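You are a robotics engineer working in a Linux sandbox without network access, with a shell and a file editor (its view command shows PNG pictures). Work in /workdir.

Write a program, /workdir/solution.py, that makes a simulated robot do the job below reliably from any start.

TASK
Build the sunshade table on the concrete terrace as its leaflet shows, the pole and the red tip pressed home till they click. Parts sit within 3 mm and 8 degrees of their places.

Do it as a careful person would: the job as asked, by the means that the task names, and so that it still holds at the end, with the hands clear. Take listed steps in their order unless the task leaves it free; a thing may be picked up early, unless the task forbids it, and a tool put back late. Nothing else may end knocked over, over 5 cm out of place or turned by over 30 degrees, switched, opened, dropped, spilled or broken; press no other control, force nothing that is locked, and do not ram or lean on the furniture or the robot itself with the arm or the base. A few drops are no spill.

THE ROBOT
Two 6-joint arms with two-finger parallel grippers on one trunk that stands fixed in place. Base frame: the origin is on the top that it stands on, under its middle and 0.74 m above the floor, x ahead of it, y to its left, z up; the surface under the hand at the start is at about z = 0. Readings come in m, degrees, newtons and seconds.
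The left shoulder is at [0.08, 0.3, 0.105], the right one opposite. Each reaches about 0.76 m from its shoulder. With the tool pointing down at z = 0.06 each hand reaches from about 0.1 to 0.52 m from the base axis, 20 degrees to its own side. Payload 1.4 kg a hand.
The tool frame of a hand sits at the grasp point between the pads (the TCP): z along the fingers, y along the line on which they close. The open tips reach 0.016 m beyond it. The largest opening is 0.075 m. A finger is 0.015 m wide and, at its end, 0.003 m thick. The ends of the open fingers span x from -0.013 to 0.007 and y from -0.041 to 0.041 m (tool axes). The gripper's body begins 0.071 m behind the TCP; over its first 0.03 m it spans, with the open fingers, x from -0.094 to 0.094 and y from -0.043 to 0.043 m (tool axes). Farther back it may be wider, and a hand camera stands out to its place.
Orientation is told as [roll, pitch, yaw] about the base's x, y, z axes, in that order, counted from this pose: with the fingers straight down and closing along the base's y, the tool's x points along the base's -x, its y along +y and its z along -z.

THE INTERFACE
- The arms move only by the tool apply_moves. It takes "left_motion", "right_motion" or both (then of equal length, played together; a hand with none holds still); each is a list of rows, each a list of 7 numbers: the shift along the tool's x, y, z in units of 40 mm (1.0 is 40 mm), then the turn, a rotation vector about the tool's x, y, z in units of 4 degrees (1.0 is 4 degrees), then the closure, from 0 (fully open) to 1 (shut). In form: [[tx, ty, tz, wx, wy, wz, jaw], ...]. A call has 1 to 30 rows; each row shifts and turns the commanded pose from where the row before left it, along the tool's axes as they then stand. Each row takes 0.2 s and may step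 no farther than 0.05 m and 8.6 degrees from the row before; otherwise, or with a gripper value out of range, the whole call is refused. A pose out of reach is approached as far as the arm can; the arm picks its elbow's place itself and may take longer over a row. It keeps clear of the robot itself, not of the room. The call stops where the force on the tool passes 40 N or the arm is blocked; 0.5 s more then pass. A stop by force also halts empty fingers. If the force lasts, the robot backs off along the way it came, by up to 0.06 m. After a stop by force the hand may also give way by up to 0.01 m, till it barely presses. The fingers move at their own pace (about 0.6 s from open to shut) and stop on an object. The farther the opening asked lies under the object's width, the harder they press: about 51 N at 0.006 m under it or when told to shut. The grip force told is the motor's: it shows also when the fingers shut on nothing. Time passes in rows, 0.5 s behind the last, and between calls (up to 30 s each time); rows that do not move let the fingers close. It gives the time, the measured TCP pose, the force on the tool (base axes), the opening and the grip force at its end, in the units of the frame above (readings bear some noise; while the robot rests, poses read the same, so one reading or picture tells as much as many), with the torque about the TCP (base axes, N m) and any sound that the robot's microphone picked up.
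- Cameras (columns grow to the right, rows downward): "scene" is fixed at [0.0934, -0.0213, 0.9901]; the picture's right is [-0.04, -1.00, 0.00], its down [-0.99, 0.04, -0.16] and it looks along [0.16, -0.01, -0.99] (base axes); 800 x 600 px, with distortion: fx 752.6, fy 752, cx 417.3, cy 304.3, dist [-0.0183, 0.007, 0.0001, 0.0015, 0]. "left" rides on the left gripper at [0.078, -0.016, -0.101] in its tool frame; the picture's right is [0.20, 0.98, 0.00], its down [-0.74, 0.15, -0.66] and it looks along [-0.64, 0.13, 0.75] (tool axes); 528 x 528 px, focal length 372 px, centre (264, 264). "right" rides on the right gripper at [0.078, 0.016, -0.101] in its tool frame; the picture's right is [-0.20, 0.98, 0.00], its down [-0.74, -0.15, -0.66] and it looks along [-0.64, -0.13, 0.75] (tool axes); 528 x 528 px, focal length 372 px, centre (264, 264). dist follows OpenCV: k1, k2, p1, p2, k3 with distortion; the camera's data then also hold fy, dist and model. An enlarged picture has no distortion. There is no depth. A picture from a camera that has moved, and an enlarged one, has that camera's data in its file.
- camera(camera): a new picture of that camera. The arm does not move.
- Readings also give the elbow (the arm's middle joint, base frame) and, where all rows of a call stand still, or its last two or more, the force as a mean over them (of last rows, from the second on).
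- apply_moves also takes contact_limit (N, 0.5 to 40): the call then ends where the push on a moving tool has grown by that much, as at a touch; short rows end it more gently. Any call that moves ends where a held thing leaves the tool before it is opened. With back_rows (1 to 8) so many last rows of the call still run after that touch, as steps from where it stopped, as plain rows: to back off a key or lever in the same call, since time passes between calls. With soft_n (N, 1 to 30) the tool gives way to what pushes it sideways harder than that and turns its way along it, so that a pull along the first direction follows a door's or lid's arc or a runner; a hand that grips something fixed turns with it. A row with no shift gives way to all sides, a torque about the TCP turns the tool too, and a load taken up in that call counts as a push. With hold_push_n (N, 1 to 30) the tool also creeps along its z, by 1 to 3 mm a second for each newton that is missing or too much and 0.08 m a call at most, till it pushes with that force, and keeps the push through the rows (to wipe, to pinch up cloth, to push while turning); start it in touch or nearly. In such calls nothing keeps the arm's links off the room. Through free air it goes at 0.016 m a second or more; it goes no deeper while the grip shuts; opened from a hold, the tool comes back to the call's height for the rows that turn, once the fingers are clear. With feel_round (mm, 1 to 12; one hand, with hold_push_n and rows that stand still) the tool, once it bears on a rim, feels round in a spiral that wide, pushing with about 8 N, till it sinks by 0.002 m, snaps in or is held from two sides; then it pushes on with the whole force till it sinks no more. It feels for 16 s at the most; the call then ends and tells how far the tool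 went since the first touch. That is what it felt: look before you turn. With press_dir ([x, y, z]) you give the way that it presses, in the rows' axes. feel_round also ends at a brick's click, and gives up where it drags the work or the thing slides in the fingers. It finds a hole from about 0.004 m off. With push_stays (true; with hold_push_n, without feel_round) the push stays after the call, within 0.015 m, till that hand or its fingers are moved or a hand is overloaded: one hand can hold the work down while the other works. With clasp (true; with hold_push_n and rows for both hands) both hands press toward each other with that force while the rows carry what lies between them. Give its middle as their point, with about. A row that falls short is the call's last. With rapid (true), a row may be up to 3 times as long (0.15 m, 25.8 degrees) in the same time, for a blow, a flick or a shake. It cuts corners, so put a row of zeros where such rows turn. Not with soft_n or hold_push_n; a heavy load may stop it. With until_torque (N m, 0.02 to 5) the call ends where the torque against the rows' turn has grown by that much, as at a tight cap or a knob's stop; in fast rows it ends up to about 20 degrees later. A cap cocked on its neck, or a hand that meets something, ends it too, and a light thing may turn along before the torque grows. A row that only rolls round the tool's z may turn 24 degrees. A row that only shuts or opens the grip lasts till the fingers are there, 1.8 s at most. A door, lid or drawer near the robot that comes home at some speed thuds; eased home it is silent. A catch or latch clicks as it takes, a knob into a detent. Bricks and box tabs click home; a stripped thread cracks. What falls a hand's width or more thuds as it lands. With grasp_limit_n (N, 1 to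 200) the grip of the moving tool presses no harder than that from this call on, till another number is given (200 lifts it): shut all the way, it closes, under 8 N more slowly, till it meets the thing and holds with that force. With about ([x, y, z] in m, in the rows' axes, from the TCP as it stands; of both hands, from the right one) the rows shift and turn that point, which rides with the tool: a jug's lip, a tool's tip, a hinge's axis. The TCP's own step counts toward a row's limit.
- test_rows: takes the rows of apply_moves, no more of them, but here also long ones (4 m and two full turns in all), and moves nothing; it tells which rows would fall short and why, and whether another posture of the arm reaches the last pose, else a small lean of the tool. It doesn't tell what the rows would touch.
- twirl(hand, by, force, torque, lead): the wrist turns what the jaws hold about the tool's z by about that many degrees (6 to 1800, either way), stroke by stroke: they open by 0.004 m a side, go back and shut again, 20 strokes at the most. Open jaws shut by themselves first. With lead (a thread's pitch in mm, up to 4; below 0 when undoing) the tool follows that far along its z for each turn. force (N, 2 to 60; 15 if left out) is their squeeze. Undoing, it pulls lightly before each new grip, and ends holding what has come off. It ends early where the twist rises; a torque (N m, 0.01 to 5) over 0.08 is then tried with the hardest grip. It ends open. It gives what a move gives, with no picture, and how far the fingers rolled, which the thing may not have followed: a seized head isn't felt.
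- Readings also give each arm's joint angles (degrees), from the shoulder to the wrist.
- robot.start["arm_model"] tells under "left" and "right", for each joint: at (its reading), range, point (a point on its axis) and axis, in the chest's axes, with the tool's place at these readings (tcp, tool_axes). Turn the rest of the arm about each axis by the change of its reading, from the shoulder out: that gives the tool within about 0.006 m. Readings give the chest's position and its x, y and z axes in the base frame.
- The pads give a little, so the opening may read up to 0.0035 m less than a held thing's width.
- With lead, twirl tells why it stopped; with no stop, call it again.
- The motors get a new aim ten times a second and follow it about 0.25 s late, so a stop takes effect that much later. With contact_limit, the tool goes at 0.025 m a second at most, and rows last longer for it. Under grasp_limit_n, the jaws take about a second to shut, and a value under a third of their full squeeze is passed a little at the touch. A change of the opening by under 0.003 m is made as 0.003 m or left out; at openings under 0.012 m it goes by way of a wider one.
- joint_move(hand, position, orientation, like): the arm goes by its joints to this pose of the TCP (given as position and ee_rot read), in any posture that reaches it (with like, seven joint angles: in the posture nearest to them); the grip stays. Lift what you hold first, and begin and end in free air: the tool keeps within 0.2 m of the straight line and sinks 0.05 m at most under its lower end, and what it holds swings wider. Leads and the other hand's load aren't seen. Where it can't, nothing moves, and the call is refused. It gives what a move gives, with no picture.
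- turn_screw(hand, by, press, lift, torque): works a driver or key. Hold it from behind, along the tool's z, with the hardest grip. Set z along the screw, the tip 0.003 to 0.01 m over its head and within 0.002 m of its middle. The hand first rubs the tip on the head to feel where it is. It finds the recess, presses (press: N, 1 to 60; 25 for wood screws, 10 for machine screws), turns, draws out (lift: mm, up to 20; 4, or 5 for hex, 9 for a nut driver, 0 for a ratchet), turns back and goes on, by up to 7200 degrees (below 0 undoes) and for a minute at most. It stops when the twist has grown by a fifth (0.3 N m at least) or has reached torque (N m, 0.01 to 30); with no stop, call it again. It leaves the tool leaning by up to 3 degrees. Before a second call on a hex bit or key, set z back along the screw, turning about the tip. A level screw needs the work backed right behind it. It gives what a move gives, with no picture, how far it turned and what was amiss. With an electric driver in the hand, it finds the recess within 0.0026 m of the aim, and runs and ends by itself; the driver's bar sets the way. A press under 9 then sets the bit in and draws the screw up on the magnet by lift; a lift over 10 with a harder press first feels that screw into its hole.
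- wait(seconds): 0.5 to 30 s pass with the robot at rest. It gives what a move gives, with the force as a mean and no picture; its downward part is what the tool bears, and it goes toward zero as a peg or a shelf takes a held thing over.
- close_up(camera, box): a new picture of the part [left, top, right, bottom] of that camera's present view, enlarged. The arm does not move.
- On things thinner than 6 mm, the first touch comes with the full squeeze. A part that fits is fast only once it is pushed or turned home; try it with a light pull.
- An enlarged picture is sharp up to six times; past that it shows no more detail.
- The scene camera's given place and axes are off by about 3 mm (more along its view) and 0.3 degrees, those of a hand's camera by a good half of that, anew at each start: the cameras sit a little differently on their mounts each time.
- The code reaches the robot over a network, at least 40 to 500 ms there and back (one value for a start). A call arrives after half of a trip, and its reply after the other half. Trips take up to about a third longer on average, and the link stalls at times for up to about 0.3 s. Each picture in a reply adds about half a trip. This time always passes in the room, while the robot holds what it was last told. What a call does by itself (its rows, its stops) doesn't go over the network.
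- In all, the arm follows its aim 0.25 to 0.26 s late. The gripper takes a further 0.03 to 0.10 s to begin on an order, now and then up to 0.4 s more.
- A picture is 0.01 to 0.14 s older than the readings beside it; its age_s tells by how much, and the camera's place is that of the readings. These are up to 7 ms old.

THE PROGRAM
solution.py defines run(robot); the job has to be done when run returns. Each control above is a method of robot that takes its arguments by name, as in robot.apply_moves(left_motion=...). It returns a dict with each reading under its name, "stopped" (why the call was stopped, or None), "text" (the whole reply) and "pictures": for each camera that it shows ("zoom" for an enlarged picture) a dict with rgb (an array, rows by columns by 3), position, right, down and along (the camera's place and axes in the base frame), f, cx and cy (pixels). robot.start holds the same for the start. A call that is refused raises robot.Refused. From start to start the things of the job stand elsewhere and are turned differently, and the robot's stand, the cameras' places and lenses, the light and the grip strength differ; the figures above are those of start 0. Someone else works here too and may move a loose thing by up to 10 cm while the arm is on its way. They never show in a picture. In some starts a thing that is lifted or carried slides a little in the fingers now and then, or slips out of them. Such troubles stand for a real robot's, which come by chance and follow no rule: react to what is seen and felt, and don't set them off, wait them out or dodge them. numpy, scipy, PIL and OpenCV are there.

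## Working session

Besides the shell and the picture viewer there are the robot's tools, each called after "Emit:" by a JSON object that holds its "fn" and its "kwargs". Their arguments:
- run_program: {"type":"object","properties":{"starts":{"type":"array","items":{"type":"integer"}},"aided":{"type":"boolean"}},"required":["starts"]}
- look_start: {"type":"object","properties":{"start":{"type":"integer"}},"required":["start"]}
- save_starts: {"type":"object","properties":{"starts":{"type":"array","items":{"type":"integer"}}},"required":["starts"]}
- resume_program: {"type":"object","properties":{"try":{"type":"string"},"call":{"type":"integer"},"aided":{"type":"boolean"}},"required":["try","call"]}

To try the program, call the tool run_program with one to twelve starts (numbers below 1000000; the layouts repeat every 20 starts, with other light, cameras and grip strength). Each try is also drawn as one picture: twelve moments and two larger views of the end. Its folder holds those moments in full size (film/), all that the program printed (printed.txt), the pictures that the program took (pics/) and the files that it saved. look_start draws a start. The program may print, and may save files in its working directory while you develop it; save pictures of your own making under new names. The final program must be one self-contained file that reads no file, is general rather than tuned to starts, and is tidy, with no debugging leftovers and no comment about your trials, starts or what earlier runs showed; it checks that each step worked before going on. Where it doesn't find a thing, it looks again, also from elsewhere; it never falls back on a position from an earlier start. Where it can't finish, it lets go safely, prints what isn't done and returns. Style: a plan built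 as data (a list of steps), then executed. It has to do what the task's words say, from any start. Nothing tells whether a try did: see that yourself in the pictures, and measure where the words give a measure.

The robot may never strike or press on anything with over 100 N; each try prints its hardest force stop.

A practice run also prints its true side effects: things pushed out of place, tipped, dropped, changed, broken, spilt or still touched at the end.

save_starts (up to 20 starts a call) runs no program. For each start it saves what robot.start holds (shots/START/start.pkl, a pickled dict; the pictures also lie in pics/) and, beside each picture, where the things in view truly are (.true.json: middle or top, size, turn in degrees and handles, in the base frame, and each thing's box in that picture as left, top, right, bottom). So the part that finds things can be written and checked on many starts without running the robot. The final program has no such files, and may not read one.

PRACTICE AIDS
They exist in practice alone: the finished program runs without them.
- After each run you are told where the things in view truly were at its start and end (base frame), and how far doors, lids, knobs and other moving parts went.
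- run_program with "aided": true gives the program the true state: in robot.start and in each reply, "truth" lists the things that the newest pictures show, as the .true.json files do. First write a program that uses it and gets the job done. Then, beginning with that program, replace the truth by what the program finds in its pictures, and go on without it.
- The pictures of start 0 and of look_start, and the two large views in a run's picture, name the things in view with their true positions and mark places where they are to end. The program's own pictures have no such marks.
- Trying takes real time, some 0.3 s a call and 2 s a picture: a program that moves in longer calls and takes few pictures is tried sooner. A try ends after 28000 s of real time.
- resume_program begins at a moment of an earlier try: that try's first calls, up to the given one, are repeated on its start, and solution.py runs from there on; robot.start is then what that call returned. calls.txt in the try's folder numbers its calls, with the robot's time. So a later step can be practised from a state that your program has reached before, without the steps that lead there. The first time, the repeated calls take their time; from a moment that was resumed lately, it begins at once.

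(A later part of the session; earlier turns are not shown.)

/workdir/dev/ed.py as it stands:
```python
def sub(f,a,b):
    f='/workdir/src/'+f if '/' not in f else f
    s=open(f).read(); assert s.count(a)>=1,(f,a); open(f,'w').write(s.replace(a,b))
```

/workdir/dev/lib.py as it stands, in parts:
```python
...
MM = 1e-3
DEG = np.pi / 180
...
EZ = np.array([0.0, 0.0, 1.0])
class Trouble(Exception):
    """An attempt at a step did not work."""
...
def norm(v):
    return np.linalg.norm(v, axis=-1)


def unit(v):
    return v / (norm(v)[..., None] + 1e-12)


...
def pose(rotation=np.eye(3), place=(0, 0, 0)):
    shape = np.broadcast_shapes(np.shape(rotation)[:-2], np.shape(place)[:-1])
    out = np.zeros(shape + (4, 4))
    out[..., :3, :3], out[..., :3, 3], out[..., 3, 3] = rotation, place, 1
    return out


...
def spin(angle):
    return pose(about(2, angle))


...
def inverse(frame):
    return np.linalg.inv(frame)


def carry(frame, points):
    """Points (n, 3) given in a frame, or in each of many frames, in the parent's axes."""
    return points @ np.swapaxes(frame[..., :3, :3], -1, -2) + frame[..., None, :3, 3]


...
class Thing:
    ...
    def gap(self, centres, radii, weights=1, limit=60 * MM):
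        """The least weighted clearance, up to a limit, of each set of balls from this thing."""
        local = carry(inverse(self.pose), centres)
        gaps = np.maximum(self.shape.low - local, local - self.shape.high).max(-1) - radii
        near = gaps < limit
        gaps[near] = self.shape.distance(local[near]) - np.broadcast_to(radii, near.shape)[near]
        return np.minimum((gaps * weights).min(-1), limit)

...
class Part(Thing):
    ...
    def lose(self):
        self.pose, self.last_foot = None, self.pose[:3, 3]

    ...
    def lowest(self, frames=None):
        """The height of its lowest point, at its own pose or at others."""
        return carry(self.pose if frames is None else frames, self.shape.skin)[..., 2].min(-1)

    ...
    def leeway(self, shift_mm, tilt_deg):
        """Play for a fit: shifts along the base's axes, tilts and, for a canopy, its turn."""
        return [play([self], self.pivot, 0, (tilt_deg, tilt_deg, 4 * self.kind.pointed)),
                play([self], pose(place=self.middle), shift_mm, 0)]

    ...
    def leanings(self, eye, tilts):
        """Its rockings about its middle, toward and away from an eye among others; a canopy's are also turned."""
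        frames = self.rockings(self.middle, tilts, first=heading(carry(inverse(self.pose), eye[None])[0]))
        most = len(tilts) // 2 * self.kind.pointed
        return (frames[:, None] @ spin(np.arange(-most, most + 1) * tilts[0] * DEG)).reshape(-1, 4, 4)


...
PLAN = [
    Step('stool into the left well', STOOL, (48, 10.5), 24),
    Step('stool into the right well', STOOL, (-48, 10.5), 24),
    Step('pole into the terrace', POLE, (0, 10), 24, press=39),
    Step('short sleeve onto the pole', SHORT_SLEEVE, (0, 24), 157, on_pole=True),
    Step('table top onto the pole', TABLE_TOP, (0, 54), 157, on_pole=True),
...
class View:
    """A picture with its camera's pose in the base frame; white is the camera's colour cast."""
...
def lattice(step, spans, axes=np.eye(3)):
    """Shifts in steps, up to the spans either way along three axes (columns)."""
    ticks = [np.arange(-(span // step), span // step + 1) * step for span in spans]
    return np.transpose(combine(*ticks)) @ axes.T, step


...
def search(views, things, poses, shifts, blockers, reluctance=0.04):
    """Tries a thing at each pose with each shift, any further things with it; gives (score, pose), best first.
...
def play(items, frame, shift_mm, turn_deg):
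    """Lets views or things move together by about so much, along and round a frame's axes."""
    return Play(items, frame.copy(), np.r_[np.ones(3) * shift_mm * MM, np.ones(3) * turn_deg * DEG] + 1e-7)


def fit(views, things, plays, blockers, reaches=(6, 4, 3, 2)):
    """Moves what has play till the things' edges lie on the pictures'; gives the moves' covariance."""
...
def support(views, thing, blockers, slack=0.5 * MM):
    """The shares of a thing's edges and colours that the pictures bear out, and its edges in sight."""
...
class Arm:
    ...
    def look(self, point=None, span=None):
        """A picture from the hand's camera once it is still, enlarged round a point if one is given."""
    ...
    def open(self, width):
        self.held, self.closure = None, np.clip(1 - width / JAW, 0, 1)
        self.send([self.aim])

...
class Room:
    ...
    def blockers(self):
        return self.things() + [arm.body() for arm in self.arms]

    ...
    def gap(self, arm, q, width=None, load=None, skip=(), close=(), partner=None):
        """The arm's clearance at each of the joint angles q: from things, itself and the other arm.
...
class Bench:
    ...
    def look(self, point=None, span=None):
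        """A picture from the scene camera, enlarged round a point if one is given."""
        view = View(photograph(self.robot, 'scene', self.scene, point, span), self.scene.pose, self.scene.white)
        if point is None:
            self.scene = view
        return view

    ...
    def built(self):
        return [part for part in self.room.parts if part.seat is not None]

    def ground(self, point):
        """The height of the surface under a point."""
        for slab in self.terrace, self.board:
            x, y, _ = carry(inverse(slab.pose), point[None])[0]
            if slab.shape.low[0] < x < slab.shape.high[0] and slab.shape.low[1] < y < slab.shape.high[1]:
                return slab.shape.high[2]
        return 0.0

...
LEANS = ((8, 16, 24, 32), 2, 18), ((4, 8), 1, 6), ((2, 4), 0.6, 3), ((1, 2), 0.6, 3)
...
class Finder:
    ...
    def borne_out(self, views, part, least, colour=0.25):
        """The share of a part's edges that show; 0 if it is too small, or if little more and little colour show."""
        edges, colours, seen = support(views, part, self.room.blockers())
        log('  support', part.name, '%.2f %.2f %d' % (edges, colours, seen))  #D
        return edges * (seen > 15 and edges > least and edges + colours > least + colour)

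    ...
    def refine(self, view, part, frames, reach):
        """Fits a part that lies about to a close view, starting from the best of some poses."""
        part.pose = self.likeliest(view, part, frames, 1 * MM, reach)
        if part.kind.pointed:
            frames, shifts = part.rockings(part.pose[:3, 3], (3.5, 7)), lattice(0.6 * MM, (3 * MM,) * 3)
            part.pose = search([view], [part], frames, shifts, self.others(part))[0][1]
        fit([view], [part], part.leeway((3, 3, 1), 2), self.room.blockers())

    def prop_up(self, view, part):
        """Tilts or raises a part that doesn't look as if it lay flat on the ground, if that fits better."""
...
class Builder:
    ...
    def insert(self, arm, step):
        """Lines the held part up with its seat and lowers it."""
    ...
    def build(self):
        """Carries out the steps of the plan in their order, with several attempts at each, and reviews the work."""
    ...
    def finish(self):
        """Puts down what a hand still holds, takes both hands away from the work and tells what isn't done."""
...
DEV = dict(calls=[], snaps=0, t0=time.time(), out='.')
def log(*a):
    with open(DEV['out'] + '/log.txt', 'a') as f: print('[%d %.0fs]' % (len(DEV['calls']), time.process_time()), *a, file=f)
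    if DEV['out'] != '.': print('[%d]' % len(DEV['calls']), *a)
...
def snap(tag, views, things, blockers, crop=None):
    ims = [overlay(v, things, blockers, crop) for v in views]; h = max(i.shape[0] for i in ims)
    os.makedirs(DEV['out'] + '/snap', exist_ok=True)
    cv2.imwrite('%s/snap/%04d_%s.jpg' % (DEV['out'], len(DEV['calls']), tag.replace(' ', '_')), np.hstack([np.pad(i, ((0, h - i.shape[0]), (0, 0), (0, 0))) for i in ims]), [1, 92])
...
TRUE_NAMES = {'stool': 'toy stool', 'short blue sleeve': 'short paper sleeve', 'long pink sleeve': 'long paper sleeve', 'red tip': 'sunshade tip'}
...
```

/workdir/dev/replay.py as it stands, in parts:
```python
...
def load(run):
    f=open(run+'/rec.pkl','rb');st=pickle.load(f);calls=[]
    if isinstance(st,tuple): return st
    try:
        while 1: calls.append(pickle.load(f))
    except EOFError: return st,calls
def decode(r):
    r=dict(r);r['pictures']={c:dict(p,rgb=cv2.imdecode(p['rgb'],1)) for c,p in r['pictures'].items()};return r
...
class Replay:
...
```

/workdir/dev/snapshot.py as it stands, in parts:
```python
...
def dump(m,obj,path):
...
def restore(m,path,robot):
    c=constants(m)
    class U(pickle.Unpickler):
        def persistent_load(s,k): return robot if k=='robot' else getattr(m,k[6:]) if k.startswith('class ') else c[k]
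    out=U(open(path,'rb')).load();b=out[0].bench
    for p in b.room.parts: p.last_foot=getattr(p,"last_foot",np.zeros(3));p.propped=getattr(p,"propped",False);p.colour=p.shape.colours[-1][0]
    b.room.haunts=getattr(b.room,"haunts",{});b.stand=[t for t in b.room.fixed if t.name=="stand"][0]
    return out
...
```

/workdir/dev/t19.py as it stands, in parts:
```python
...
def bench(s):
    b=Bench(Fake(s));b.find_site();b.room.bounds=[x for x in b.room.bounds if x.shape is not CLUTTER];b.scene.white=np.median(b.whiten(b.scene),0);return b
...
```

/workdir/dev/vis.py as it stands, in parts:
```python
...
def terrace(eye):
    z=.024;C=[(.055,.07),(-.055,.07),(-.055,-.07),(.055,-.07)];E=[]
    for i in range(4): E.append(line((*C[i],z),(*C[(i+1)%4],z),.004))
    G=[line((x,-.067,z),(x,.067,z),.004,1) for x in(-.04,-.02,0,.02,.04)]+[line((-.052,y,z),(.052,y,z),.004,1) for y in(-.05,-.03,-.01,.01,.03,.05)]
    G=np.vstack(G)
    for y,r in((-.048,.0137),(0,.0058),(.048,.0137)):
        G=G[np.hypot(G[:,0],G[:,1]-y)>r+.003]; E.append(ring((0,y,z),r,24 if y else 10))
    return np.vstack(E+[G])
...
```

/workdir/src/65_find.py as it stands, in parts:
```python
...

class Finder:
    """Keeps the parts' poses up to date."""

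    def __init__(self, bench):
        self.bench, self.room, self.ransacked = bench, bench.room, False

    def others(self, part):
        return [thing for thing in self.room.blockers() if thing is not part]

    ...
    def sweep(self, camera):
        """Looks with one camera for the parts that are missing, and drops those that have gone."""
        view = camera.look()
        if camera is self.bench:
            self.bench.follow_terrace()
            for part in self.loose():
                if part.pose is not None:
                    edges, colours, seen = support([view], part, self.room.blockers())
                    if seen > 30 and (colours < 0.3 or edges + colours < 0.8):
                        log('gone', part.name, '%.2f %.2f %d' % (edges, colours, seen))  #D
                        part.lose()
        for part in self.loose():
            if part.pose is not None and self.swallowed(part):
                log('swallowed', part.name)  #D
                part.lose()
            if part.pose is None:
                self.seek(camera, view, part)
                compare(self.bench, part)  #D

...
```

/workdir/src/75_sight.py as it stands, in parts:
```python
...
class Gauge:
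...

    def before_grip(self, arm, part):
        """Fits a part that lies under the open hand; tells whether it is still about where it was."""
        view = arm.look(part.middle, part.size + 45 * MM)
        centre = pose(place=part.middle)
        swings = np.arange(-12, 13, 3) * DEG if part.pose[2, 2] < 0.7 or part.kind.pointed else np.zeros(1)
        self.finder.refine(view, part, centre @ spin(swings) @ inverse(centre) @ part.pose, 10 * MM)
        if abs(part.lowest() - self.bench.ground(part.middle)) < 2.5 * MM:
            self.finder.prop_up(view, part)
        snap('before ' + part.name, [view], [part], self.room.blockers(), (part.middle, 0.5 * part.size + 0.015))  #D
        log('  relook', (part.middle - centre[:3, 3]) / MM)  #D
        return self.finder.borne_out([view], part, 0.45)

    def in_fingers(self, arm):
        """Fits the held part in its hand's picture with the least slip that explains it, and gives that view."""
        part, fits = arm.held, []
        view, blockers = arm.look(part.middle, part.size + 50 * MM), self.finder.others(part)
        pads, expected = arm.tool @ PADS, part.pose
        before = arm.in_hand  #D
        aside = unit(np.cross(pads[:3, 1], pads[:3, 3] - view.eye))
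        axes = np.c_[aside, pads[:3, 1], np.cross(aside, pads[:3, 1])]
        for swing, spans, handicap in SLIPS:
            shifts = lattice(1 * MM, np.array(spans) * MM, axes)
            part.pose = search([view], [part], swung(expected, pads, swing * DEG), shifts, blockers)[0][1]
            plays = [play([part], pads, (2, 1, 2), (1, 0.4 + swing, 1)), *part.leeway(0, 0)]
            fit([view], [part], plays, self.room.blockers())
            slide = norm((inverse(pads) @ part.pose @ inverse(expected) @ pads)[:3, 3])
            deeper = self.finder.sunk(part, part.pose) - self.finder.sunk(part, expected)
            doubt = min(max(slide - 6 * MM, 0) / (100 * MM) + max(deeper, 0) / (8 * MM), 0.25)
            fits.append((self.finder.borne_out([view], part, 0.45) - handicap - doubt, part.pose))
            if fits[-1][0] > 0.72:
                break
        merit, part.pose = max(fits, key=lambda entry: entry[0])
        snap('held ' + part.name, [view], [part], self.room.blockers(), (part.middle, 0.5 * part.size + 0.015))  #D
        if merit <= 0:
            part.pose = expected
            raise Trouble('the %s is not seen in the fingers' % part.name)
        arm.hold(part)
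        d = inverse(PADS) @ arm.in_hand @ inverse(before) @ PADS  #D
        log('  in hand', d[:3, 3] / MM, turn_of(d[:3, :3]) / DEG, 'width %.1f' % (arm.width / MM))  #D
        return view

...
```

```bash
cd /workdir && python3 - <<'EOF'
import sys;sys.path.insert(0,'dev')
from ed import sub
s=open('src/75_sight.py').read()
a=s.index('    def before_grip(');b=s.index('    def in_fingers(')
s=s[:a]+'''    def before_grip(self, arm, part):
        """Fits a part that lies under the open hand; tells whether it is still about where it was."""
        view, guess = arm.look(part.middle, part.size + 45 * MM), part.pose
        fits = []
        for doubtful in [False] * (not part.propped) + [True]:
            part.pose = guess
            if doubtful:
                self.triangulate(view, part)
            centre = pose(place=part.middle)
            swings = np.arange(-12, 13, 3) * DEG if part.pose[2, 2] < 0.7 or part.kind.pointed else np.zeros(1)
            self.finder.refine(view, part, centre @ spin(swings) @ inverse(centre) @ part.pose, 10 * MM)
            if abs(part.lowest() - self.bench.ground(part.middle)) < 2.5 * MM:
                self.finder.prop_up(view, part)
            snap('before ' + part.name, [view], [part], self.room.blockers(), (part.middle, 0.5 * part.size + 0.015))  #D
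            log('  relook', (part.middle - centre[:3, 3]) / MM)  #D
            fits.append((self.finder.borne_out([view], part, 0.45), part.pose))
            if fits[-1][0] > 0.7:
                break
        merit, part.pose = max(fits, key=lambda entry: entry[0])
        return merit > 0

    def triangulate(self, view, part):
        """Finds a part's height and tilt from a hand's view and the last scene picture, if they agree on it."""
        scene, view, guess, things = self.bench.scene, copy(view), part.pose, self.room.things()
        ray = unit(scene.eye - part.middle)
        aside = unit(np.cross(ray, [1, 0, 0]))
        for (tilts, step, _), depth in zip(LEANS, (40, 10, 4)):
            across = lattice(step * MM, (3 * MM, 3 * MM, 0), np.c_[aside, np.cross(ray, aside), ray])
            along = lattice(step * MM, (4 * MM, 4 * MM, depth * MM), np.c_[aside, np.cross(ray, aside), ray])
            found = [(score, *search([view], [part], [frame], along, [])[0])
                     for score, frame in search([scene], [part], part.leanings(scene.eye, tilts), across, [])[:20]]
            part.pose = max(found, key=lambda entry: entry[0] + entry[1])[2]
        fit([scene, view], [part], [play([part, view], pose(place=part.middle), 3, 0), *part.leeway(3, 2)], [part])
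        agreed = support([view], part, self.room.blockers())[0] > 0.6 and support([scene], part, things)[0] > 0.5
        skin = carry(part.pose, part.shape.skin)
        lies = abs(min(thing.gap(skin, 0) for thing in things if thing is not part)) < 5 * MM
        log('  triangulated', (part.pose - guess)[:3, 3] / MM, 'tilt %.1f' % (np.arccos(np.clip(part.pose[2, 2], -1, 1)) / DEG), '%.2f %.2f' % (support([view], part, self.room.blockers())[0], support([scene], part, things)[0]), lies)  #D
        if not (agreed and lies):
            part.pose = guess
        elif norm(carry(part.pose - guess, np.outer([0, part.shape.height], EZ))).max() > 12 * MM:
            part.propped = True
            raise Trouble('the %s lies otherwise than it seemed' % part.name)

'''+s[b:]
open('src/75_sight.py','w').write(s)
EOF
cat > dev/t49.py <<'EOF'
"""before_grip on snapshots against the truth; env LIB, PROP, OFF (mm along the scene ray)"""
import sys,glob,os,time,importlib;sys.path.insert(0,'dev')
lib=importlib.import_module(os.environ.get('LIB','lib'));import snapshot
globals().update({k:v for k,v in vars(lib).items() if not k.startswith('__')})
from replay import *
DEV['out']='view';LOG=[]
lib.log=lambda *a:LOG.append(' '.join(map(str,a)))
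if not os.environ.get('SNAP'): lib.snap=lambda *a:None
for run in sys.argv[1:]:
    run,_,at=run.partition(':');rp=Replay(run)
    for f in sorted(glob.glob(run+'/state/*%s_before_grip.pkl'%at)):
        i=int(os.path.basename(f)[:4]);rp.i=i;b,(arm,part)=snapshot.restore(lib,f,rp);DEV['calls'][:]=[0]*i
        if os.environ.get('ONLY','') not in part.name: continue
        j=max(k for k in range(i) if rp.calls[k][0]=='camera' and rp.calls[k][1]['camera']=='scene')
        b.bench.scene=View(decode(rp.calls[j][2])['pictures']['scene'],b.bench.scene.pose,b.bench.scene.white)
        part.propped=bool(os.environ.get('PROP'));LOG[:]=[];t=time.time()
        part.pose=pose(place=float(os.environ.get('OFF',0))*MM*unit(b.bench.scene.eye-part.middle))@part.pose
        try: ok=b.gauge.before_grip(arm,part)
        except Trouble as e: ok='T'
        except End as e: print(f,e);continue
        tr=[t for c in rp.calls[:rp.i] for t in c[2].get('truth') or []]
        ter=[x for x in tr if x['name']=='concrete terrace'];msg=''
        c=[x for x in rp.calls[rp.i-1][2].get('truth') or [] if x['name']==TRUE_NAMES.get(part.name,part.name)]
        if c and ter:
            off=np.r_[b.bench.terrace.pose[:2,3]-ter[-1]['centre'][:2],0]
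            x=min(c,key=lambda x:norm(x['centre']+off-part.middle));msg='err %s tilt %.0f/%s'%((part.middle-x['centre']-off)/MM,np.arccos(np.clip(part.pose[2,2],-1,1))/DEG,x['tilt'])
        print(run[5:],i,part.name[:11],bool(ok) if ok!='T' else ok,msg,'|',' '.join(' '.join(l.split()[-3:-2]) if 'support' in l else l.strip() for l in LOG if 'relook' not in l),'%.0fs'%(time.time()-t),flush=True)
EOF
python3 build.py lib; export OMP_NUM_THREADS=1; python3 dev/t49.py runs/032_start2 > /tmp/a.txt 2>&1 & ONLY=pole PROP=1 python3 dev/t49.py runs/032_start6; wait; cat /tmp/a.txt
```

```text
lib 2379 lines
032_start6 234 bamboo pole True err [-0.  -0.4 -1. ] tilt 1/0 | triangulated [ 8.4 -1.5 -6.8] tilt 0.4 0.86 0.38 False 0.86 2s
032_start6 270 bamboo pole T err [-2.5 -9.3  2.1] tilt 90/90 | triangulated [-6.9 -4.6 16.2] tilt 90.2 0.98 0.78 True 1s
032_start6 290 bamboo pole True err [  0.7 -14.8  11.9] tilt 70/90 | triangulated [ -6.4  -6.7 -11.2] tilt 66.7 0.63 0.59 False propped 0.59 for 0.42 tilt 47.8 level 7 0.48 3s
032_start6 309 bamboo pole True err [  0.5 -11.7  11.6] tilt 71/90 | triangulated [0.1 4.4 2.9] tilt 74.7 0.86 0.37 True 0.84 2s
032_start6 329 bamboo pole True err [ -0.3 -14.9  11.5] tilt 71/90 | triangulated [ 2.8  6.7 11.4] tilt 81.7 0.80 0.38 False propped 0.52 for 0.46 tilt 51.2 level 7 0.67 4s
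032_start6 348 bamboo pole T err [ 0.3 -0.1  0.4] tilt 90/90 | triangulated [ 4.2  9.9 12.3] tilt 90.0 0.90 0.72 True 2s
032_start6 371 bamboo pole True err [ -2.5 -17.7   2.6] tilt 74/90 | triangulated [-2.9 -4.9 -7.8] tilt 72.9 0.62 0.57 True 0.65 2s
032_start6 390 bamboo pole True err [  0.4 -10.8  10.9] tilt 72/90 | triangulated [ -3.4  -2.5 -10.2] tilt 72.8 0.73 0.48 True 0.80 2s
032_start2 96 stool True err [ 0.6 -0.9 -0.6] tilt 1/0 | 0.93 0s
032_start2 157 stool True err [-0.2 -0.1 -0.9] tilt 1/0 | 0.93 0s
032_start2 230 bamboo pole True err [ 0.5  0.  -1.1] tilt 0/0 | 0.76 0s
032_start2 256 bamboo pole True err [ 2.6 -2.8  0.2] tilt 92/90 | 0.77 0s
032_start2 311 bamboo pole True err [3.1 1.  5.9] tilt 91/90 | 0.84 0s
032_start2 380 bamboo pole True err [ 0.1 -0.2 -0.9] tilt 1/0 | 0.67 triangulated [ 0.2  0.7 -4.3] tilt 0.3 0.85 0.84 False 0.67 2s
032_start2 449 short blue  True err [ 1.1  0.1 -0.1] tilt 0/0 | 0.97 0s
032_start2 478 short blue  T err [ 0.7  0.5 -0. ] tilt 0/0 | propped 0.42 for 0.07 tilt 4.7 level 0 0.42 triangulated [-6.5 -8.1 13. ] tilt 0.4 0.96 0.63 True 3s
032_start2 491 short blue  False err [  2.9   1.7 -13.1] tilt 1/0 | propped 0.31 for 0.06 tilt 13.7 level 7 0.30 triangulated [-6.5 -7.9 12.7] tilt 0.8 0.92 0.50 True propped 0.31 for 0.06 tilt 13.7 level 7 0.30 3s
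032_start2 504 short blue  T err [1.4 0.8 0.6] tilt 5/0 | propped 0.12 for 0.06 tilt 12.4 level 7 0.28 triangulated [-7.  -8.1 13.6] tilt 4.8 0.96 0.55 True 2s
032_start2 517 short blue  T err [0.8 0.5 0. ] tilt 0/0 | propped 0.23 for 0.10 tilt 17.6 level 7 0.32 triangulated [-6.5 -8.1 13. ] tilt 0.4 1.00 0.63 True 3s
032_start2 530 short blue  False err [ 94.7  46.2 -18.2] tilt 23/0 | propped 0.39 for 0.04 tilt 23.3 level -0 0.39 triangulated [-6.5 -7.9 12.7] tilt 0.9 0.98 0.50 True propped 0.39 for 0.04 tilt 23.3 level -0 0.39 3s
032_start2 544 short blue  T err [0.7 0.5 0.1] tilt 0/0 | propped 0.55 for 0.05 tilt 3.1 level 7 0.55 triangulated [-6.5 -8.1 13. ] tilt 0.3 0.99 0.64 True 2s
032_start2 558 short blue  T err [0.6 0.4 0.1] tilt 0/0 | propped 0.50 for 0.05 tilt 24.1 level 0 0.50 triangulated [-6.4 -7.9 13. ] tilt 0.3 0.94 0.69 True 2s
```

```bash
cd /workdir && python3 - <<'EOF'
import sys;sys.path.insert(0,'dev')
from ed import sub
sub('src/65_find.py','''                if part.pose is not None:
                    edges, colours, seen = support([view], part, self.room.blockers())
                    if seen > 30 and (colours < 0.3 or edges + colours < 0.8):
                        log('gone', part.name, '%.2f %.2f %d' % (edges, colours, seen))  #D
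                        part.lose()
''','''                if part.pose is not None and belied(view, part, self.room.blockers()):
                    log('gone', part.name, '%.2f %.2f %d' % support([view], part, self.room.blockers()))  #D
                    part.lose()
''')
sub('src/65_find.py','''class Finder:''','''def belied(view, part, blockers):
    """Whether a whole view shows a part's place, and the part not there."""
    edges, colours, seen = support([view], part, blockers)
    return seen > 30 and (colours < 0.3 or edges + colours < 0.8)


class Finder:''')
sub('src/75_sight.py','''support([scene], part, things)[0] > 0.5
''','''not belied(scene, part, things)
''')
EOF
cat > dev/resume.py <<'EOF'


# practice only: goes on from a saved moment of an earlier try, for a number of steps
def run(robot):
    import sys, types, json
    sys.path.insert(0, '/workdir/dev')
    import snapshot
    here = np.r_[robot.start['t'] / 1000, robot.start['left_position'], robot.start['right_position']]
    key, path, steps = min(json.load(open('/workdir/dev/resume.json')), key=lambda e: norm(here - e[0]))
    print(path, 'off by %.4f' % norm(here - key))
    robot.start = pickle.load(open(path.split('/state')[0] + '/rec.pkl', 'rb'))
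    builder, _ = snapshot.restore(types.SimpleNamespace(**globals()), path, robot)
    last = len(builder.bench.built()) + steps
    builder.to_do = lambda: PLAN[len(builder.bench.built()):last]
    builder.build()
    builder.finish()
EOF
cat > dev/resume_list.py <<'EOF'
"""resume_list.py RUN:call:steps ... -> dev/resume.json"""
import sys,json;sys.path.insert(0,'/workdir/dev')
from replay import *
out=[]
for a in sys.argv[1:]:
    run,n,steps=a.split(':');n=int(n);r=load('/workdir/runs/'+run)[1][n-1][2]
    out.append([[r['t']/1000,*r['left_position'],*r['right_position']],'/workdir/runs/%s/state/%04d_attempt.pkl'%(run,n),int(steps)])
json.dump(out,open('/workdir/dev/resume.json','w'));print(out)
EOF
python3 dev/resume_list.py 032_start6:253:1 032_start0:290:1 032_start2:470:1 032_start3:603:1 032_start17:804:1 | cut -c1-300; python3 build.py dev dev/resume.py
```

```text
[[[0.5136000000000001, 0.2642, 0.0923, 0.2103, -0.2637, -0.5719, 0.1144], '/workdir/runs/032_start6/state/0253_attempt.pkl', 1], [[0.5551, 0.3826, 0.1334, 0.1853, 0.2879, -0.4933, 0.1955], '/workdir/runs/032_start0/state/0290_attempt.pkl', 1], [[0.8612000000000001, 0.3439, 0.1284, 0.1384, -0.2647, -
dev 2399 lines
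```

Emit:
{"fn": "resume_program", "kwargs": {"try": "032_start6", "call": 253, "aided": true}}

```text
start 6: the program ran to its end; ended at 722 s after 136 calls; force stops 0; side effects: none; picture: runs/034_start6/film.png
truly, at the start (base frame, m): toy stool middle [0.144, -0.211, 0.025], turned 110.0 degrees; toy stool middle [0.133, -0.058, 0.025], turned 87.0 degrees; short paper sleeve middle [0.229, 0.295, 0.021], turned 46.0 degrees; round table top middle [0.28, 0.17, 0.015], turned -90.0 degrees; long paper sleeve middle [0.111, 0.052, 0.025], turned 21.0 degrees; large canopy middle [0.28, -0.147, 0.027], turned -90.0 degrees; small canopy middle [0.225, -0.277, 0.02], turned 161.0 degrees; bamboo pole middle [0.285, 0.262, 0.084], turned 90.0 degrees; sunshade tip middle [0.37, 0.287, 0.007], turned 107.0 degrees; sunshade table leaflet middle [0.514, 0.062, 0.133], turned -91.0 degrees; sunshade work board middle [0.24, 0.02, 0.012], turned -90.0 degrees; concrete terrace middle [0.23, 0.02, 0.015], turned -90.0 degrees
truly, at the end (base frame, m): toy stool middle [0.23, -0.028, 0.029], turned 71.0 degrees; toy stool middle [0.23, 0.068, 0.029], turned 117.0 degrees; short paper sleeve middle [0.229, 0.295, 0.021], turned 46.0 degrees; round table top middle [0.28, 0.169, 0.015], turned -90.0 degrees; long paper sleeve middle [0.111, 0.052, 0.025], turned 21.0 degrees; large canopy middle [0.28, -0.147, 0.027], turned -90.0 degrees; small canopy middle [0.225, -0.277, 0.02], turned 161.0 degrees; bamboo pole middle [0.23, 0.02, 0.084], turned 169.0 degrees; sunshade tip middle [0.37, 0.287, 0.007], turned 107.0 degrees; sunshade work board middle [0.24, 0.02, 0.012], turned -90.0 degrees; concrete terrace middle [0.23, 0.02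, 0.015], turned -90.0 degrees
/workdir/runs/032_start6/state/0253_attempt.pkl off by 0.0003
The sunshade table is built.
```

Emit:
{"fn": "resume_program", "kwargs": {"try": "032_start0", "call": 290, "aided": true}}

```text
start 0: the program ran to its end; ended at 813 s after 144 calls; force stops 0; side effects: none; picture: runs/035_start0/film.png
truly, at the start (base frame, m): toy stool middle [0.247, -0.026, 0.025], turned -84.0 degrees; toy stool middle [0.327, -0.31, 0.013], turned -153.0 degrees; short paper sleeve middle [0.241, 0.05, 0.021], turned 106.0 degrees; round table top middle [0.38, 0.17, 0.015], turned -90.0 degrees; long paper sleeve middle [0.256, 0.115, 0.031], turned 121.0 degrees; large canopy middle [0.38, -0.147, 0.027], turned -90.0 degrees; small canopy middle [0.241, -0.289, 0.018], turned 42.0 degrees; bamboo pole middle [0.385, 0.262, 0.084], turned 90.0 degrees; sunshade tip middle [0.241, 0.262, 0.013], turned 106.0 degrees; tower staircase middle [0.275, -0.5, 0.035], turned -90.0 degrees; water chute middle [0.438, -0.567, 0.048], turned -90.0 degrees; wooden parts holder middle [0.41, -0.575, 0.044], turned -90.0 degrees; beaded lane line middle [0.375, -0.575, 0.023], turned -90.0 degrees; sunshade work board middle [0.34, 0.02, 0.012], turned -90.0 degrees; concrete terrace middle [0.33, 0.02, 0.015], turned -90.0 degrees; sunshade table leaflet middle [0.586, 0.017, 0.133], turned -92.0 degrees
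truly, at the end (base frame, m): toy stool middle [0.33, 0.069, 0.029], turned -54.0 degrees; toy stool middle [0.329, -0.028, 0.029], turned 19.0 degrees; short paper sleeve middle [0.241, 0.05, 0.021], turned 106.0 degrees; round table top middle [0.38, 0.171, 0.015], turned -93.0 degrees; long paper sleeve middle [0.258, 0.11, 0.031], turned 127.0 degrees; large canopy middle [0.38, -0.147, 0.027], turned -90.0 degrees; small canopy middle [0.241, -0.289, 0.018], turned 42.0 degrees; bamboo pole middle [0.33, 0.02, 0.084], turned 106.0 degrees; sunshade tip middle [0.239, 0.262, 0.013], turned -171.0 degrees; tower staircase middle [0.275, -0.5, 0.035], turned -90.0 degrees; beaded lane line middle [0.375, -0.575, 0.023], turned -90.0 degrees; water chute middle [0.438, -0.567, 0.048], turned -90.0 degrees; wooden parts holder middle [0.41, -0.575, 0.044], turned -90.0 degrees
/workdir/runs/032_start0/state/0290_attempt.pkl off by 0.0003
pole into the terrace: the fingers did not close on the bamboo pole
The sunshade table is built.
```

Emit:
{"fn": "resume_program", "kwargs": {"try": "032_start2", "call": 470, "aided": true}}

```text
start 2: the program ran to its end; ended at 1023 s after 93 calls; force stops 0; side effects: none; picture: runs/036_start2/film.png
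truly, at the start (base frame, m): toy stool middle [0.173, 0.139, 0.025], turned 156.0 degrees; toy stool middle [0.191, -0.015, 0.025], turned -18.0 degrees; short paper sleeve middle [0.316, 0.285, 0.015], turned 176.0 degrees; round table top middle [0.33, 0.12, 0.015], turned -90.0 degrees; long paper sleeve middle [0.156, 0.214, 0.025], turned -46.0 degrees; large canopy middle [0.33, -0.197, 0.027], turned -90.0 degrees; small canopy middle [0.349, -0.323, 0.02], turned 0.0 degrees; bamboo pole middle [0.335, 0.212, 0.084], turned 90.0 degrees; sunshade tip middle [0.154, -0.078, 0.007], turned 142.0 degrees; sunshade table leaflet middle [0.544, 0.089, 0.133], turned -91.0 degrees; concrete terrace middle [0.28, -0.03, 0.015], turned -90.0 degrees; sunshade work board middle [0.29, -0.03, 0.012], turned -90.0 degrees; tower staircase middle [0.225, -0.55, 0.035], turned -90.0 degrees; water chute middle [0.388, -0.617, 0.048], turned -90.0 degrees; wooden parts holder middle [0.36, -0.625, 0.044], turned -90.0 degrees; beaded lane line middle [0.325, -0.625, 0.023], turned -90.0 degrees
truly, at the end (base frame, m): toy stool middle [0.28, -0.078, 0.029], turned 117.0 degrees; toy stool middle [0.28, 0.018, 0.029], turned 13.0 degrees; short paper sleeve middle [0.28, -0.029, 0.039], turned 113.0 degrees; round table top middle [0.33, 0.12, 0.015], turned -90.0 degrees; long paper sleeve middle [0.156, 0.214, 0.025], turned -46.0 degrees; large canopy middle [0.33, -0.197, 0.027], turned -90.0 degrees; small canopy middle [0.349, -0.323, 0.02], turned 0.0 degrees; bamboo pole middle [0.28, -0.03, 0.084], turned -12.0 degrees; sunshade tip middle [0.154, -0.078, 0.007], turned 142.0 degrees
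/workdir/runs/032_start2/state/0470_attempt.pkl off by 0.0003
short sleeve onto the pole: the short blue sleeve lies otherwise than it seemed
The sunshade table is built.
```

Emit:
{"fn": "resume_program", "kwargs": {"try": "032_start3", "call": 603, "aided": true}}

```text
start 3: the program ran to its end; ended at 1106 s after 82 calls; force stops 0; side effects: none; picture: runs/037_start3/film.png
truly, at the start (base frame, m): toy stool middle [0.188, 0.102, 0.013], turned 86.0 degrees; toy stool middle [0.226, -0.162, 0.025], turned -101.0 degrees; short paper sleeve middle [0.34, 0.264, 0.021], turned -101.0 degrees; round table top middle [0.38, 0.17, 0.015], turned -90.0 degrees; long paper sleeve middle [0.326, 0.187, 0.031], turned 100.0 degrees; large canopy middle [0.38, -0.147, 0.027], turned -90.0 degrees; small canopy middle [0.231, -0.277, 0.018], turned -127.0 degrees; bamboo pole middle [0.385, 0.262, 0.084], turned 88.0 degrees; sunshade tip middle [0.231, 0.142, 0.013], turned 108.0 degrees; tower staircase middle [0.275, -0.5, 0.035], turned -90.0 degrees; water chute middle [0.438, -0.567, 0.048], turned -90.0 degrees; wooden parts holder middle [0.41, -0.575, 0.044], turned -90.0 degrees; beaded lane line middle [0.375, -0.575, 0.023], turned -90.0 degrees; sunshade work board middle [0.34, 0.02, 0.012], turned -90.0 degrees; concrete terrace middle [0.33, 0.02, 0.015], turned -90.0 degrees; slide tower middle [0.275, -0.58, 0.041], turned -90.0 degrees
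truly, at the end (base frame, m): toy stool middle [0.331, -0.028, 0.029], turned -79.0 degrees; short paper sleeve middle [0.33, 0.019, 0.039], turned -142.0 degrees; round table top middle [0.331, 0.02, 0.058], turned -117.0 degrees; large canopy middle [0.332, 0.02, 0.109], turned -10.0 degrees; small canopy middle [0.231, -0.277, 0.018], turned -127.0 degrees; bamboo pole middle [0.33, 0.02, 0.084], turned 47.0 degrees; sunshade tip middle [0.231, 0.142, 0.013], turned 108.0 degrees; concrete terrace middle [0.33, 0.02, 0.015], turned -90.0 degrees; sunshade work board middle [0.34, 0.02, 0.012], turned -90.0 degrees
/workdir/runs/032_start3/state/0603_attempt.pkl off by 0.0003
The sunshade table is built.
```

Emit:
{"fn": "resume_program", "kwargs": {"try": "032_start17", "call": 804, "aided": true}}

```text
start 17: the program ran to its end; ended at 1509 s after 76 calls; force stops 0; side effects: none; picture: runs/038_start17/film.png
truly, at the start (base frame, m): toy stool middle [0.133, 0.013, 0.013], turned -92.0 degrees; toy stool middle [0.18, -0.09, 0.025], turned 86.0 degrees; short paper sleeve middle [0.185, 0.09, 0.021], turned 74.0 degrees; round table top middle [0.33, 0.12, 0.015], turned -90.0 degrees; long paper sleeve middle [0.185, 0.16, 0.031], turned 149.0 degrees; large canopy middle [0.33, -0.197, 0.027], turned -90.0 degrees; bamboo pole middle [0.335, 0.212, 0.084], turned 90.0 degrees; sunshade tip middle [0.159, 0.24, 0.008], turned -162.0 degrees; concrete terrace middle [0.28, -0.03, 0.015], turned -90.0 degrees; sunshade work board middle [0.29, -0.03, 0.012], turned -90.0 degrees; sunshade table leaflet middle [0.541, 0.003, 0.133], turned -89.0 degrees; tower staircase middle [0.225, -0.55, 0.035], turned -90.0 degrees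; water chute middle [0.388, -0.617, 0.048], turned -90.0 degrees; wooden parts holder middle [0.36, -0.625, 0.044], turned -90.0 degrees; beaded lane line middle [0.325, -0.625, 0.023], turned -90.0 degrees
truly, at the end (base frame, m): toy stool middle [0.281, -0.078, 0.029], turned 87.0 degrees; large canopy middle [0.28, -0.031, 0.109], turned -129.0 degrees; small canopy middle [0.157, -0.244, 0.018], turned -1.0 degrees; bamboo pole middle [0.281, -0.03, 0.084], turned 11.0 degrees; sunshade tip middle [0.159, 0.24, 0.008], turned -165.0 degrees
/workdir/runs/032_start17/state/0804_attempt.pkl off by 0.0003
The sunshade table is built.
```

```bash
cd /workdir; for d in runs/03[4-8]_*; do echo "## $d"; grep -E "at |propped|triang|TROUBLE|relook|gripped|TRUE|MISSING|plan|in hand" $d/log.txt | cut -c1-150 | head -24; done
```

```text
## runs/034_start6
[5 55s]   propped 0.99 for -0.01 tilt 87.8 level 17
[5 55s]   at bamboo pole [ 33.4 146.1  24.1] tilt 87.8 err [-1.4 -4.   1.1] true tilt 90
[5 56s] plan bamboo pole left 23.9
[9 60s]   triangulated [0.3 3.7 2. ] tilt 89.9 0.78 0.77 True
[9 61s]   relook [-0.1  2.6 -0.3]
[17 61s]   gripped left width 7.0 of 8.0 left -0.0
[25 61s]   in hand [-0.9  0.1 -0.5] [0.1 0.  0.1] width 7.0
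[29 62s]   in hand [-0.3 -0.1  0.3] [ 0.1 -0.   0.1] width 7.0
[68 63s] plan bamboo pole left 3.0
[71 65s]   triangulated [ 9.  -0.1 -7.2] tilt 0.3 0.87 0.36 False
[71 65s]   relook [-0.1  0.7 -0.6]
[77 65s]   gripped left width 6.7 of 8.0 left 0.4
[82 65s]   in hand [-2.1  0.7 -2.3] [0.  0.2 0. ] width 6.7
[86 66s]   in hand [-0.2 -0.2 -1.3] [-0.2  0.3  0.1] width 6.7
[133 69s]   TRUE bamboo pole [ 0.  0. 84.] {'yaw': 169.0, 'tilt': 0} terrace [230.  20.  15.] {'yaw': -90.0, 'tilt': 0}
## runs/035_start0
[5 69s]   propped 0.88 for 0.71 tilt 68.0 level 8
[5 69s]   at bamboo pole [ -9.2 108.   38.8] tilt 68.0 
[5 70s] plan bamboo pole left 9.3
[10 72s]   triangulated [ 1.2  1.2 -7.7] tilt 68.4 0.82 0.77 True
[10 72s]   relook [ 1.6 -2.3 -0.4]
[18 72s]   gripped left width 12.8 of 8.0 left -0.5
[19 72s] TROUBLE the fingers did not close on the bamboo pole
[29 75s]   propped 0.82 for 0.75 tilt 2.4 level 7
[29 75s]   at long pink sleeve [-73.8  89.5  31. ] tilt 0.6 err [-0.6 -0.3 -0. ] true tilt 2
[29 76s] plan bamboo pole left 19.5
[32 80s]   triangulated [-29.    0.2 -33.5] tilt 35.3 0.57 0.68 False
[32 80s]   relook [ 6.6 -1.5  0.4]
[42 80s]   gripped left width 6.7 of 8.0 left -0.1
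[57 80s]   in hand [-1.   1.1 -1.6] [0. 0. 0.] width 6.7
[60 82s]   in hand [ 0.4 -0.1 -0.7] [-0.1  0.  -0.1] width 6.7
[80 83s] plan bamboo pole left 3.8
[83 84s]   triangulated [ 3.5  2.5 -5.2] tilt 0.7 0.78 0.75 False
[83 85s]   relook [ 1.8 -0.4 -0.5]
[89 85s]   gripped left width 6.7 of 8.0 left 0.0
[94 86s]   in hand [-2.2  0.5  1.9] [ 0.6  0.8 -0.2] width 6.7
[97 87s]   in hand [-0.1  0.   0.1] [ 0.   0.2 -0. ] width 6.7
[142 91s]   TRUE bamboo pole [ 0.  0. 84.] {'yaw': 106.0, 'tilt': 0} terrace [330.  20.  15.] {'yaw': -90.0, 'tilt': 0}
## runs/036_start2
[4 3s]   at short blue sleeve [ 76.1 166.6  21. ] tilt 0.4 
[4 5s] plan short blue sleeve right 9.2
[10 9s]   propped 0.38 for 0.07 tilt 13.5 level 7
[10 9s]   relook [18.6 -0.8  2. ]
[10 10s]   triangulated [-6.4 -8.1 13. ] tilt 0.3 0.98 0.66 True
[10 10s] TROUBLE the short blue sleeve lies otherwise than it seemed
[17 17s] plan short blue sleeve left 6.8
[20 19s]   triangulated [-0.1 -0.1  0.2] tilt 0.3 0.93 0.68 True
[20 19s]   relook [ 1.3 -1.3 -0.3]
[28 19s]   gripped left width 15.2 of 16.0 left 0.0
[33 19s]   in hand [ 0.  -0.3  0.4] [-0.2 -0.   0.2] width 15.2
[36 20s]   in hand [-0. -0. -0.] [ 0.1 -0.  -0.1] width 15.2
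[90 26s]   TRUE short blue sleeve [ 0.  1. 39.] {'yaw': 113.0, 'tilt': 0} terrace [280. -30.  15.] {'yaw': -90.0, 'tilt': 0}
## runs/037_start3
[5 8s]   propped 0.84 for -0.79 tilt 27.7 level 9
[5 8s]   at large canopy [ 63.1 -30.4  55.1] tilt 27.7 err [-1.8  0.7  2.1] true tilt 28
[5 9s] plan large canopy right 0.9
[11 13s]   triangulated [ 0.1  0.1 -0.8] tilt 27.5 0.95 0.79 True
[11 14s]   relook [1.1 1.1 0.4]
[19 14s]   gripped right width 17.3 of 17.9 left -0.7
[29 14s]   in hand [ 0.1 -0.  -0.1] [0.2 0.  0.3] width 17.3
[33 15s]   in hand [ 0.1 -0.1 -0.1] [-0.1 -0.1  0.2] width 17.3
[76 26s]   TRUE large canopy [  2.   0. 109.] {'yaw': -10.0, 'tilt': 0} terrace [330.  20.  15.] {'yaw': -90.0, 'tilt': 0}
## runs/038_start17
[6 5s]   propped 0.91 for -0.61 tilt 9.7 level 7
[6 5s]   at large canopy [ 81.  -51.2  37.2] tilt 9.7 
[6 5s]   MISSING small canopy
[6 6s] plan large canopy right 0.9
[11 9s]   triangulated [-0.1 -0.3  0.3] tilt 9.4 0.96 0.88 True
[11 9s]   relook [0.7 1.3 0.4]
[17 9s]   gripped right width 17.1 of 17.9 left 0.2
[27 9s]   in hand [-0.7  0.6 -0.1] [ 0.3 -0.2  0.3] width 17.1
[31 10s]   in hand [ 0.1  0.  -0.1] [-0.1 -0.   0. ] width 17.1
[69 15s]   TRUE large canopy [ -1.  -1. 109.] {'yaw': -129.0, 'tilt': 0} terrace [281. -30.  15.] {'yaw': -90.0, 'tilt': 0}
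```

```bash
cd /workdir && diff -rq src src_032; tail -3 solution.py | cut -c1-100; ls runs/032_start5/state | grep attempt | tr '\n' ' '; ps aux | grep snapshot | grep -v grep | wc -l; sed -n '/def before_grip/,/def in_fingers/p' src/75_sight.py | cut -c1-150
```

```text
Files src/00_head.py and src_032/00_head.py differ
Files src/20_shapes.py and src_032/20_shapes.py differ
Files src/25_kit.py and src_032/25_kit.py differ
Files src/30_vision.py and src_032/30_vision.py differ
Files src/65_find.py and src_032/65_find.py differ
Files src/75_sight.py and src_032/75_sight.py differ
Files src/80_build.py and src_032/80_build.py differ
    if c and DEV.get('ter'):
        t = min(c, key=lambda t: norm(t['centre'] - part.middle))
        log('  TRUE', part.name, (np.array(t['centre']) - np.r_[DEV['ter']['centre'][:2], 0]) / MM, 
0065_attempt.pkl 0100_attempt.pkl 0219_attempt.pkl 0342_attempt.pkl 0418_attempt.pkl 0505_attempt.pkl 0576_attempt.pkl 0645_attempt.pkl 0673_attempt.pkl 0741_attempt.pkl 0769_attempt.pkl 0836_attempt.pkl 0908_attempt.pkl 0917_attempt.pkl 0924_attempt.pkl 0931_attempt.pkl 0938_attempt.pkl 0945_attempt.pkl 0952_attempt.pkl 0
    def before_grip(self, arm, part):
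        """Fits a part that lies under the open hand; tells whether it is still about where it was."""
        view, guess = arm.look(part.middle, part.size + 45 * MM), part.pose
        fits = []
        for doubtful in [False] * (not part.propped) + [True]:
            part.pose = guess
            if doubtful:
                self.triangulate(view, part)
            centre = pose(place=part.middle)
            swings = np.arange(-12, 13, 3) * DEG if part.pose[2, 2] < 0.7 or part.kind.pointed else np.zeros(1)
            self.finder.refine(view, part, centre @ spin(swings) @ inverse(centre) @ part.pose, 10 * MM)
            if abs(part.lowest() - self.bench.ground(part.middle)) < 2.5 * MM:
                self.finder.prop_up(view, part)
            snap('before ' + part.name, [view], [part], self.room.blockers(), (part.middle, 0.5 * part.size + 0.015))  #D
            log('  relook', (part.middle - centre[:3, 3]) / MM)  #D
            fits.append((self.finder.borne_out([view], part, 0.45), part.pose))
            if fits[-1][0] > 0.7:
                break
        merit, part.pose = max(fits, key=lambda entry: entry[0])
        return merit > 0

    def triangulate(self, view, part):
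        """Finds a part's height and tilt from a hand's view and the last scene picture, if they agree on it."""
        scene, view, guess, things = self.bench.scene, copy(view), part.pose, self.room.things()
        ray = unit(scene.eye - part.middle)
        aside = unit(np.cross(ray, [1, 0, 0]))
        for (tilts, step, _), depth in zip(LEANS, (40, 10, 4)):
            across = lattice(step * MM, (3 * MM, 3 * MM, 0), np.c_[aside, np.cross(ray, aside), ray])
            along = lattice(step * MM, (4 * MM, 4 * MM, depth * MM), np.c_[aside, np.cross(ray, aside), ray])
            found = [(score, *search([view], [part], [frame], along, [])[0])
                     for score, frame in search([scene], [part], part.leanings(scene.eye, tilts), across, [])[:20]]
            part.pose = max(found, key=lambda entry: entry[0] + entry[1])[2]
        fit([scene, view], [part], [play([part, view], pose(place=part.middle), 3, 0), *part.leeway(3, 2)], [part])
        agreed = support([view], part, self.room.blockers())[0] > 0.6 and not belied(scene, part, things)
        skin = carry(part.pose, part.shape.skin)
        lies = abs(min(thing.gap(skin, 0) for thing in things if thing is not part)) < 5 * MM
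        log('  triangulated', (part.pose - guess)[:3, 3] / MM, 'tilt %.1f' % (np.arccos(np.clip(part.pose[2, 2], -1, 1)) / DEG), '%.2f %.2f' % (suppor
        if not (agreed and lies):
            part.pose = guess
        elif norm(carry(part.pose - guess, np.outer([0, part.shape.height], EZ))).max() > 12 * MM:
            part.propped = True
            raise Trouble('the %s lies otherwise than it seemed' % part.name)

    def in_fingers(self, arm):
```

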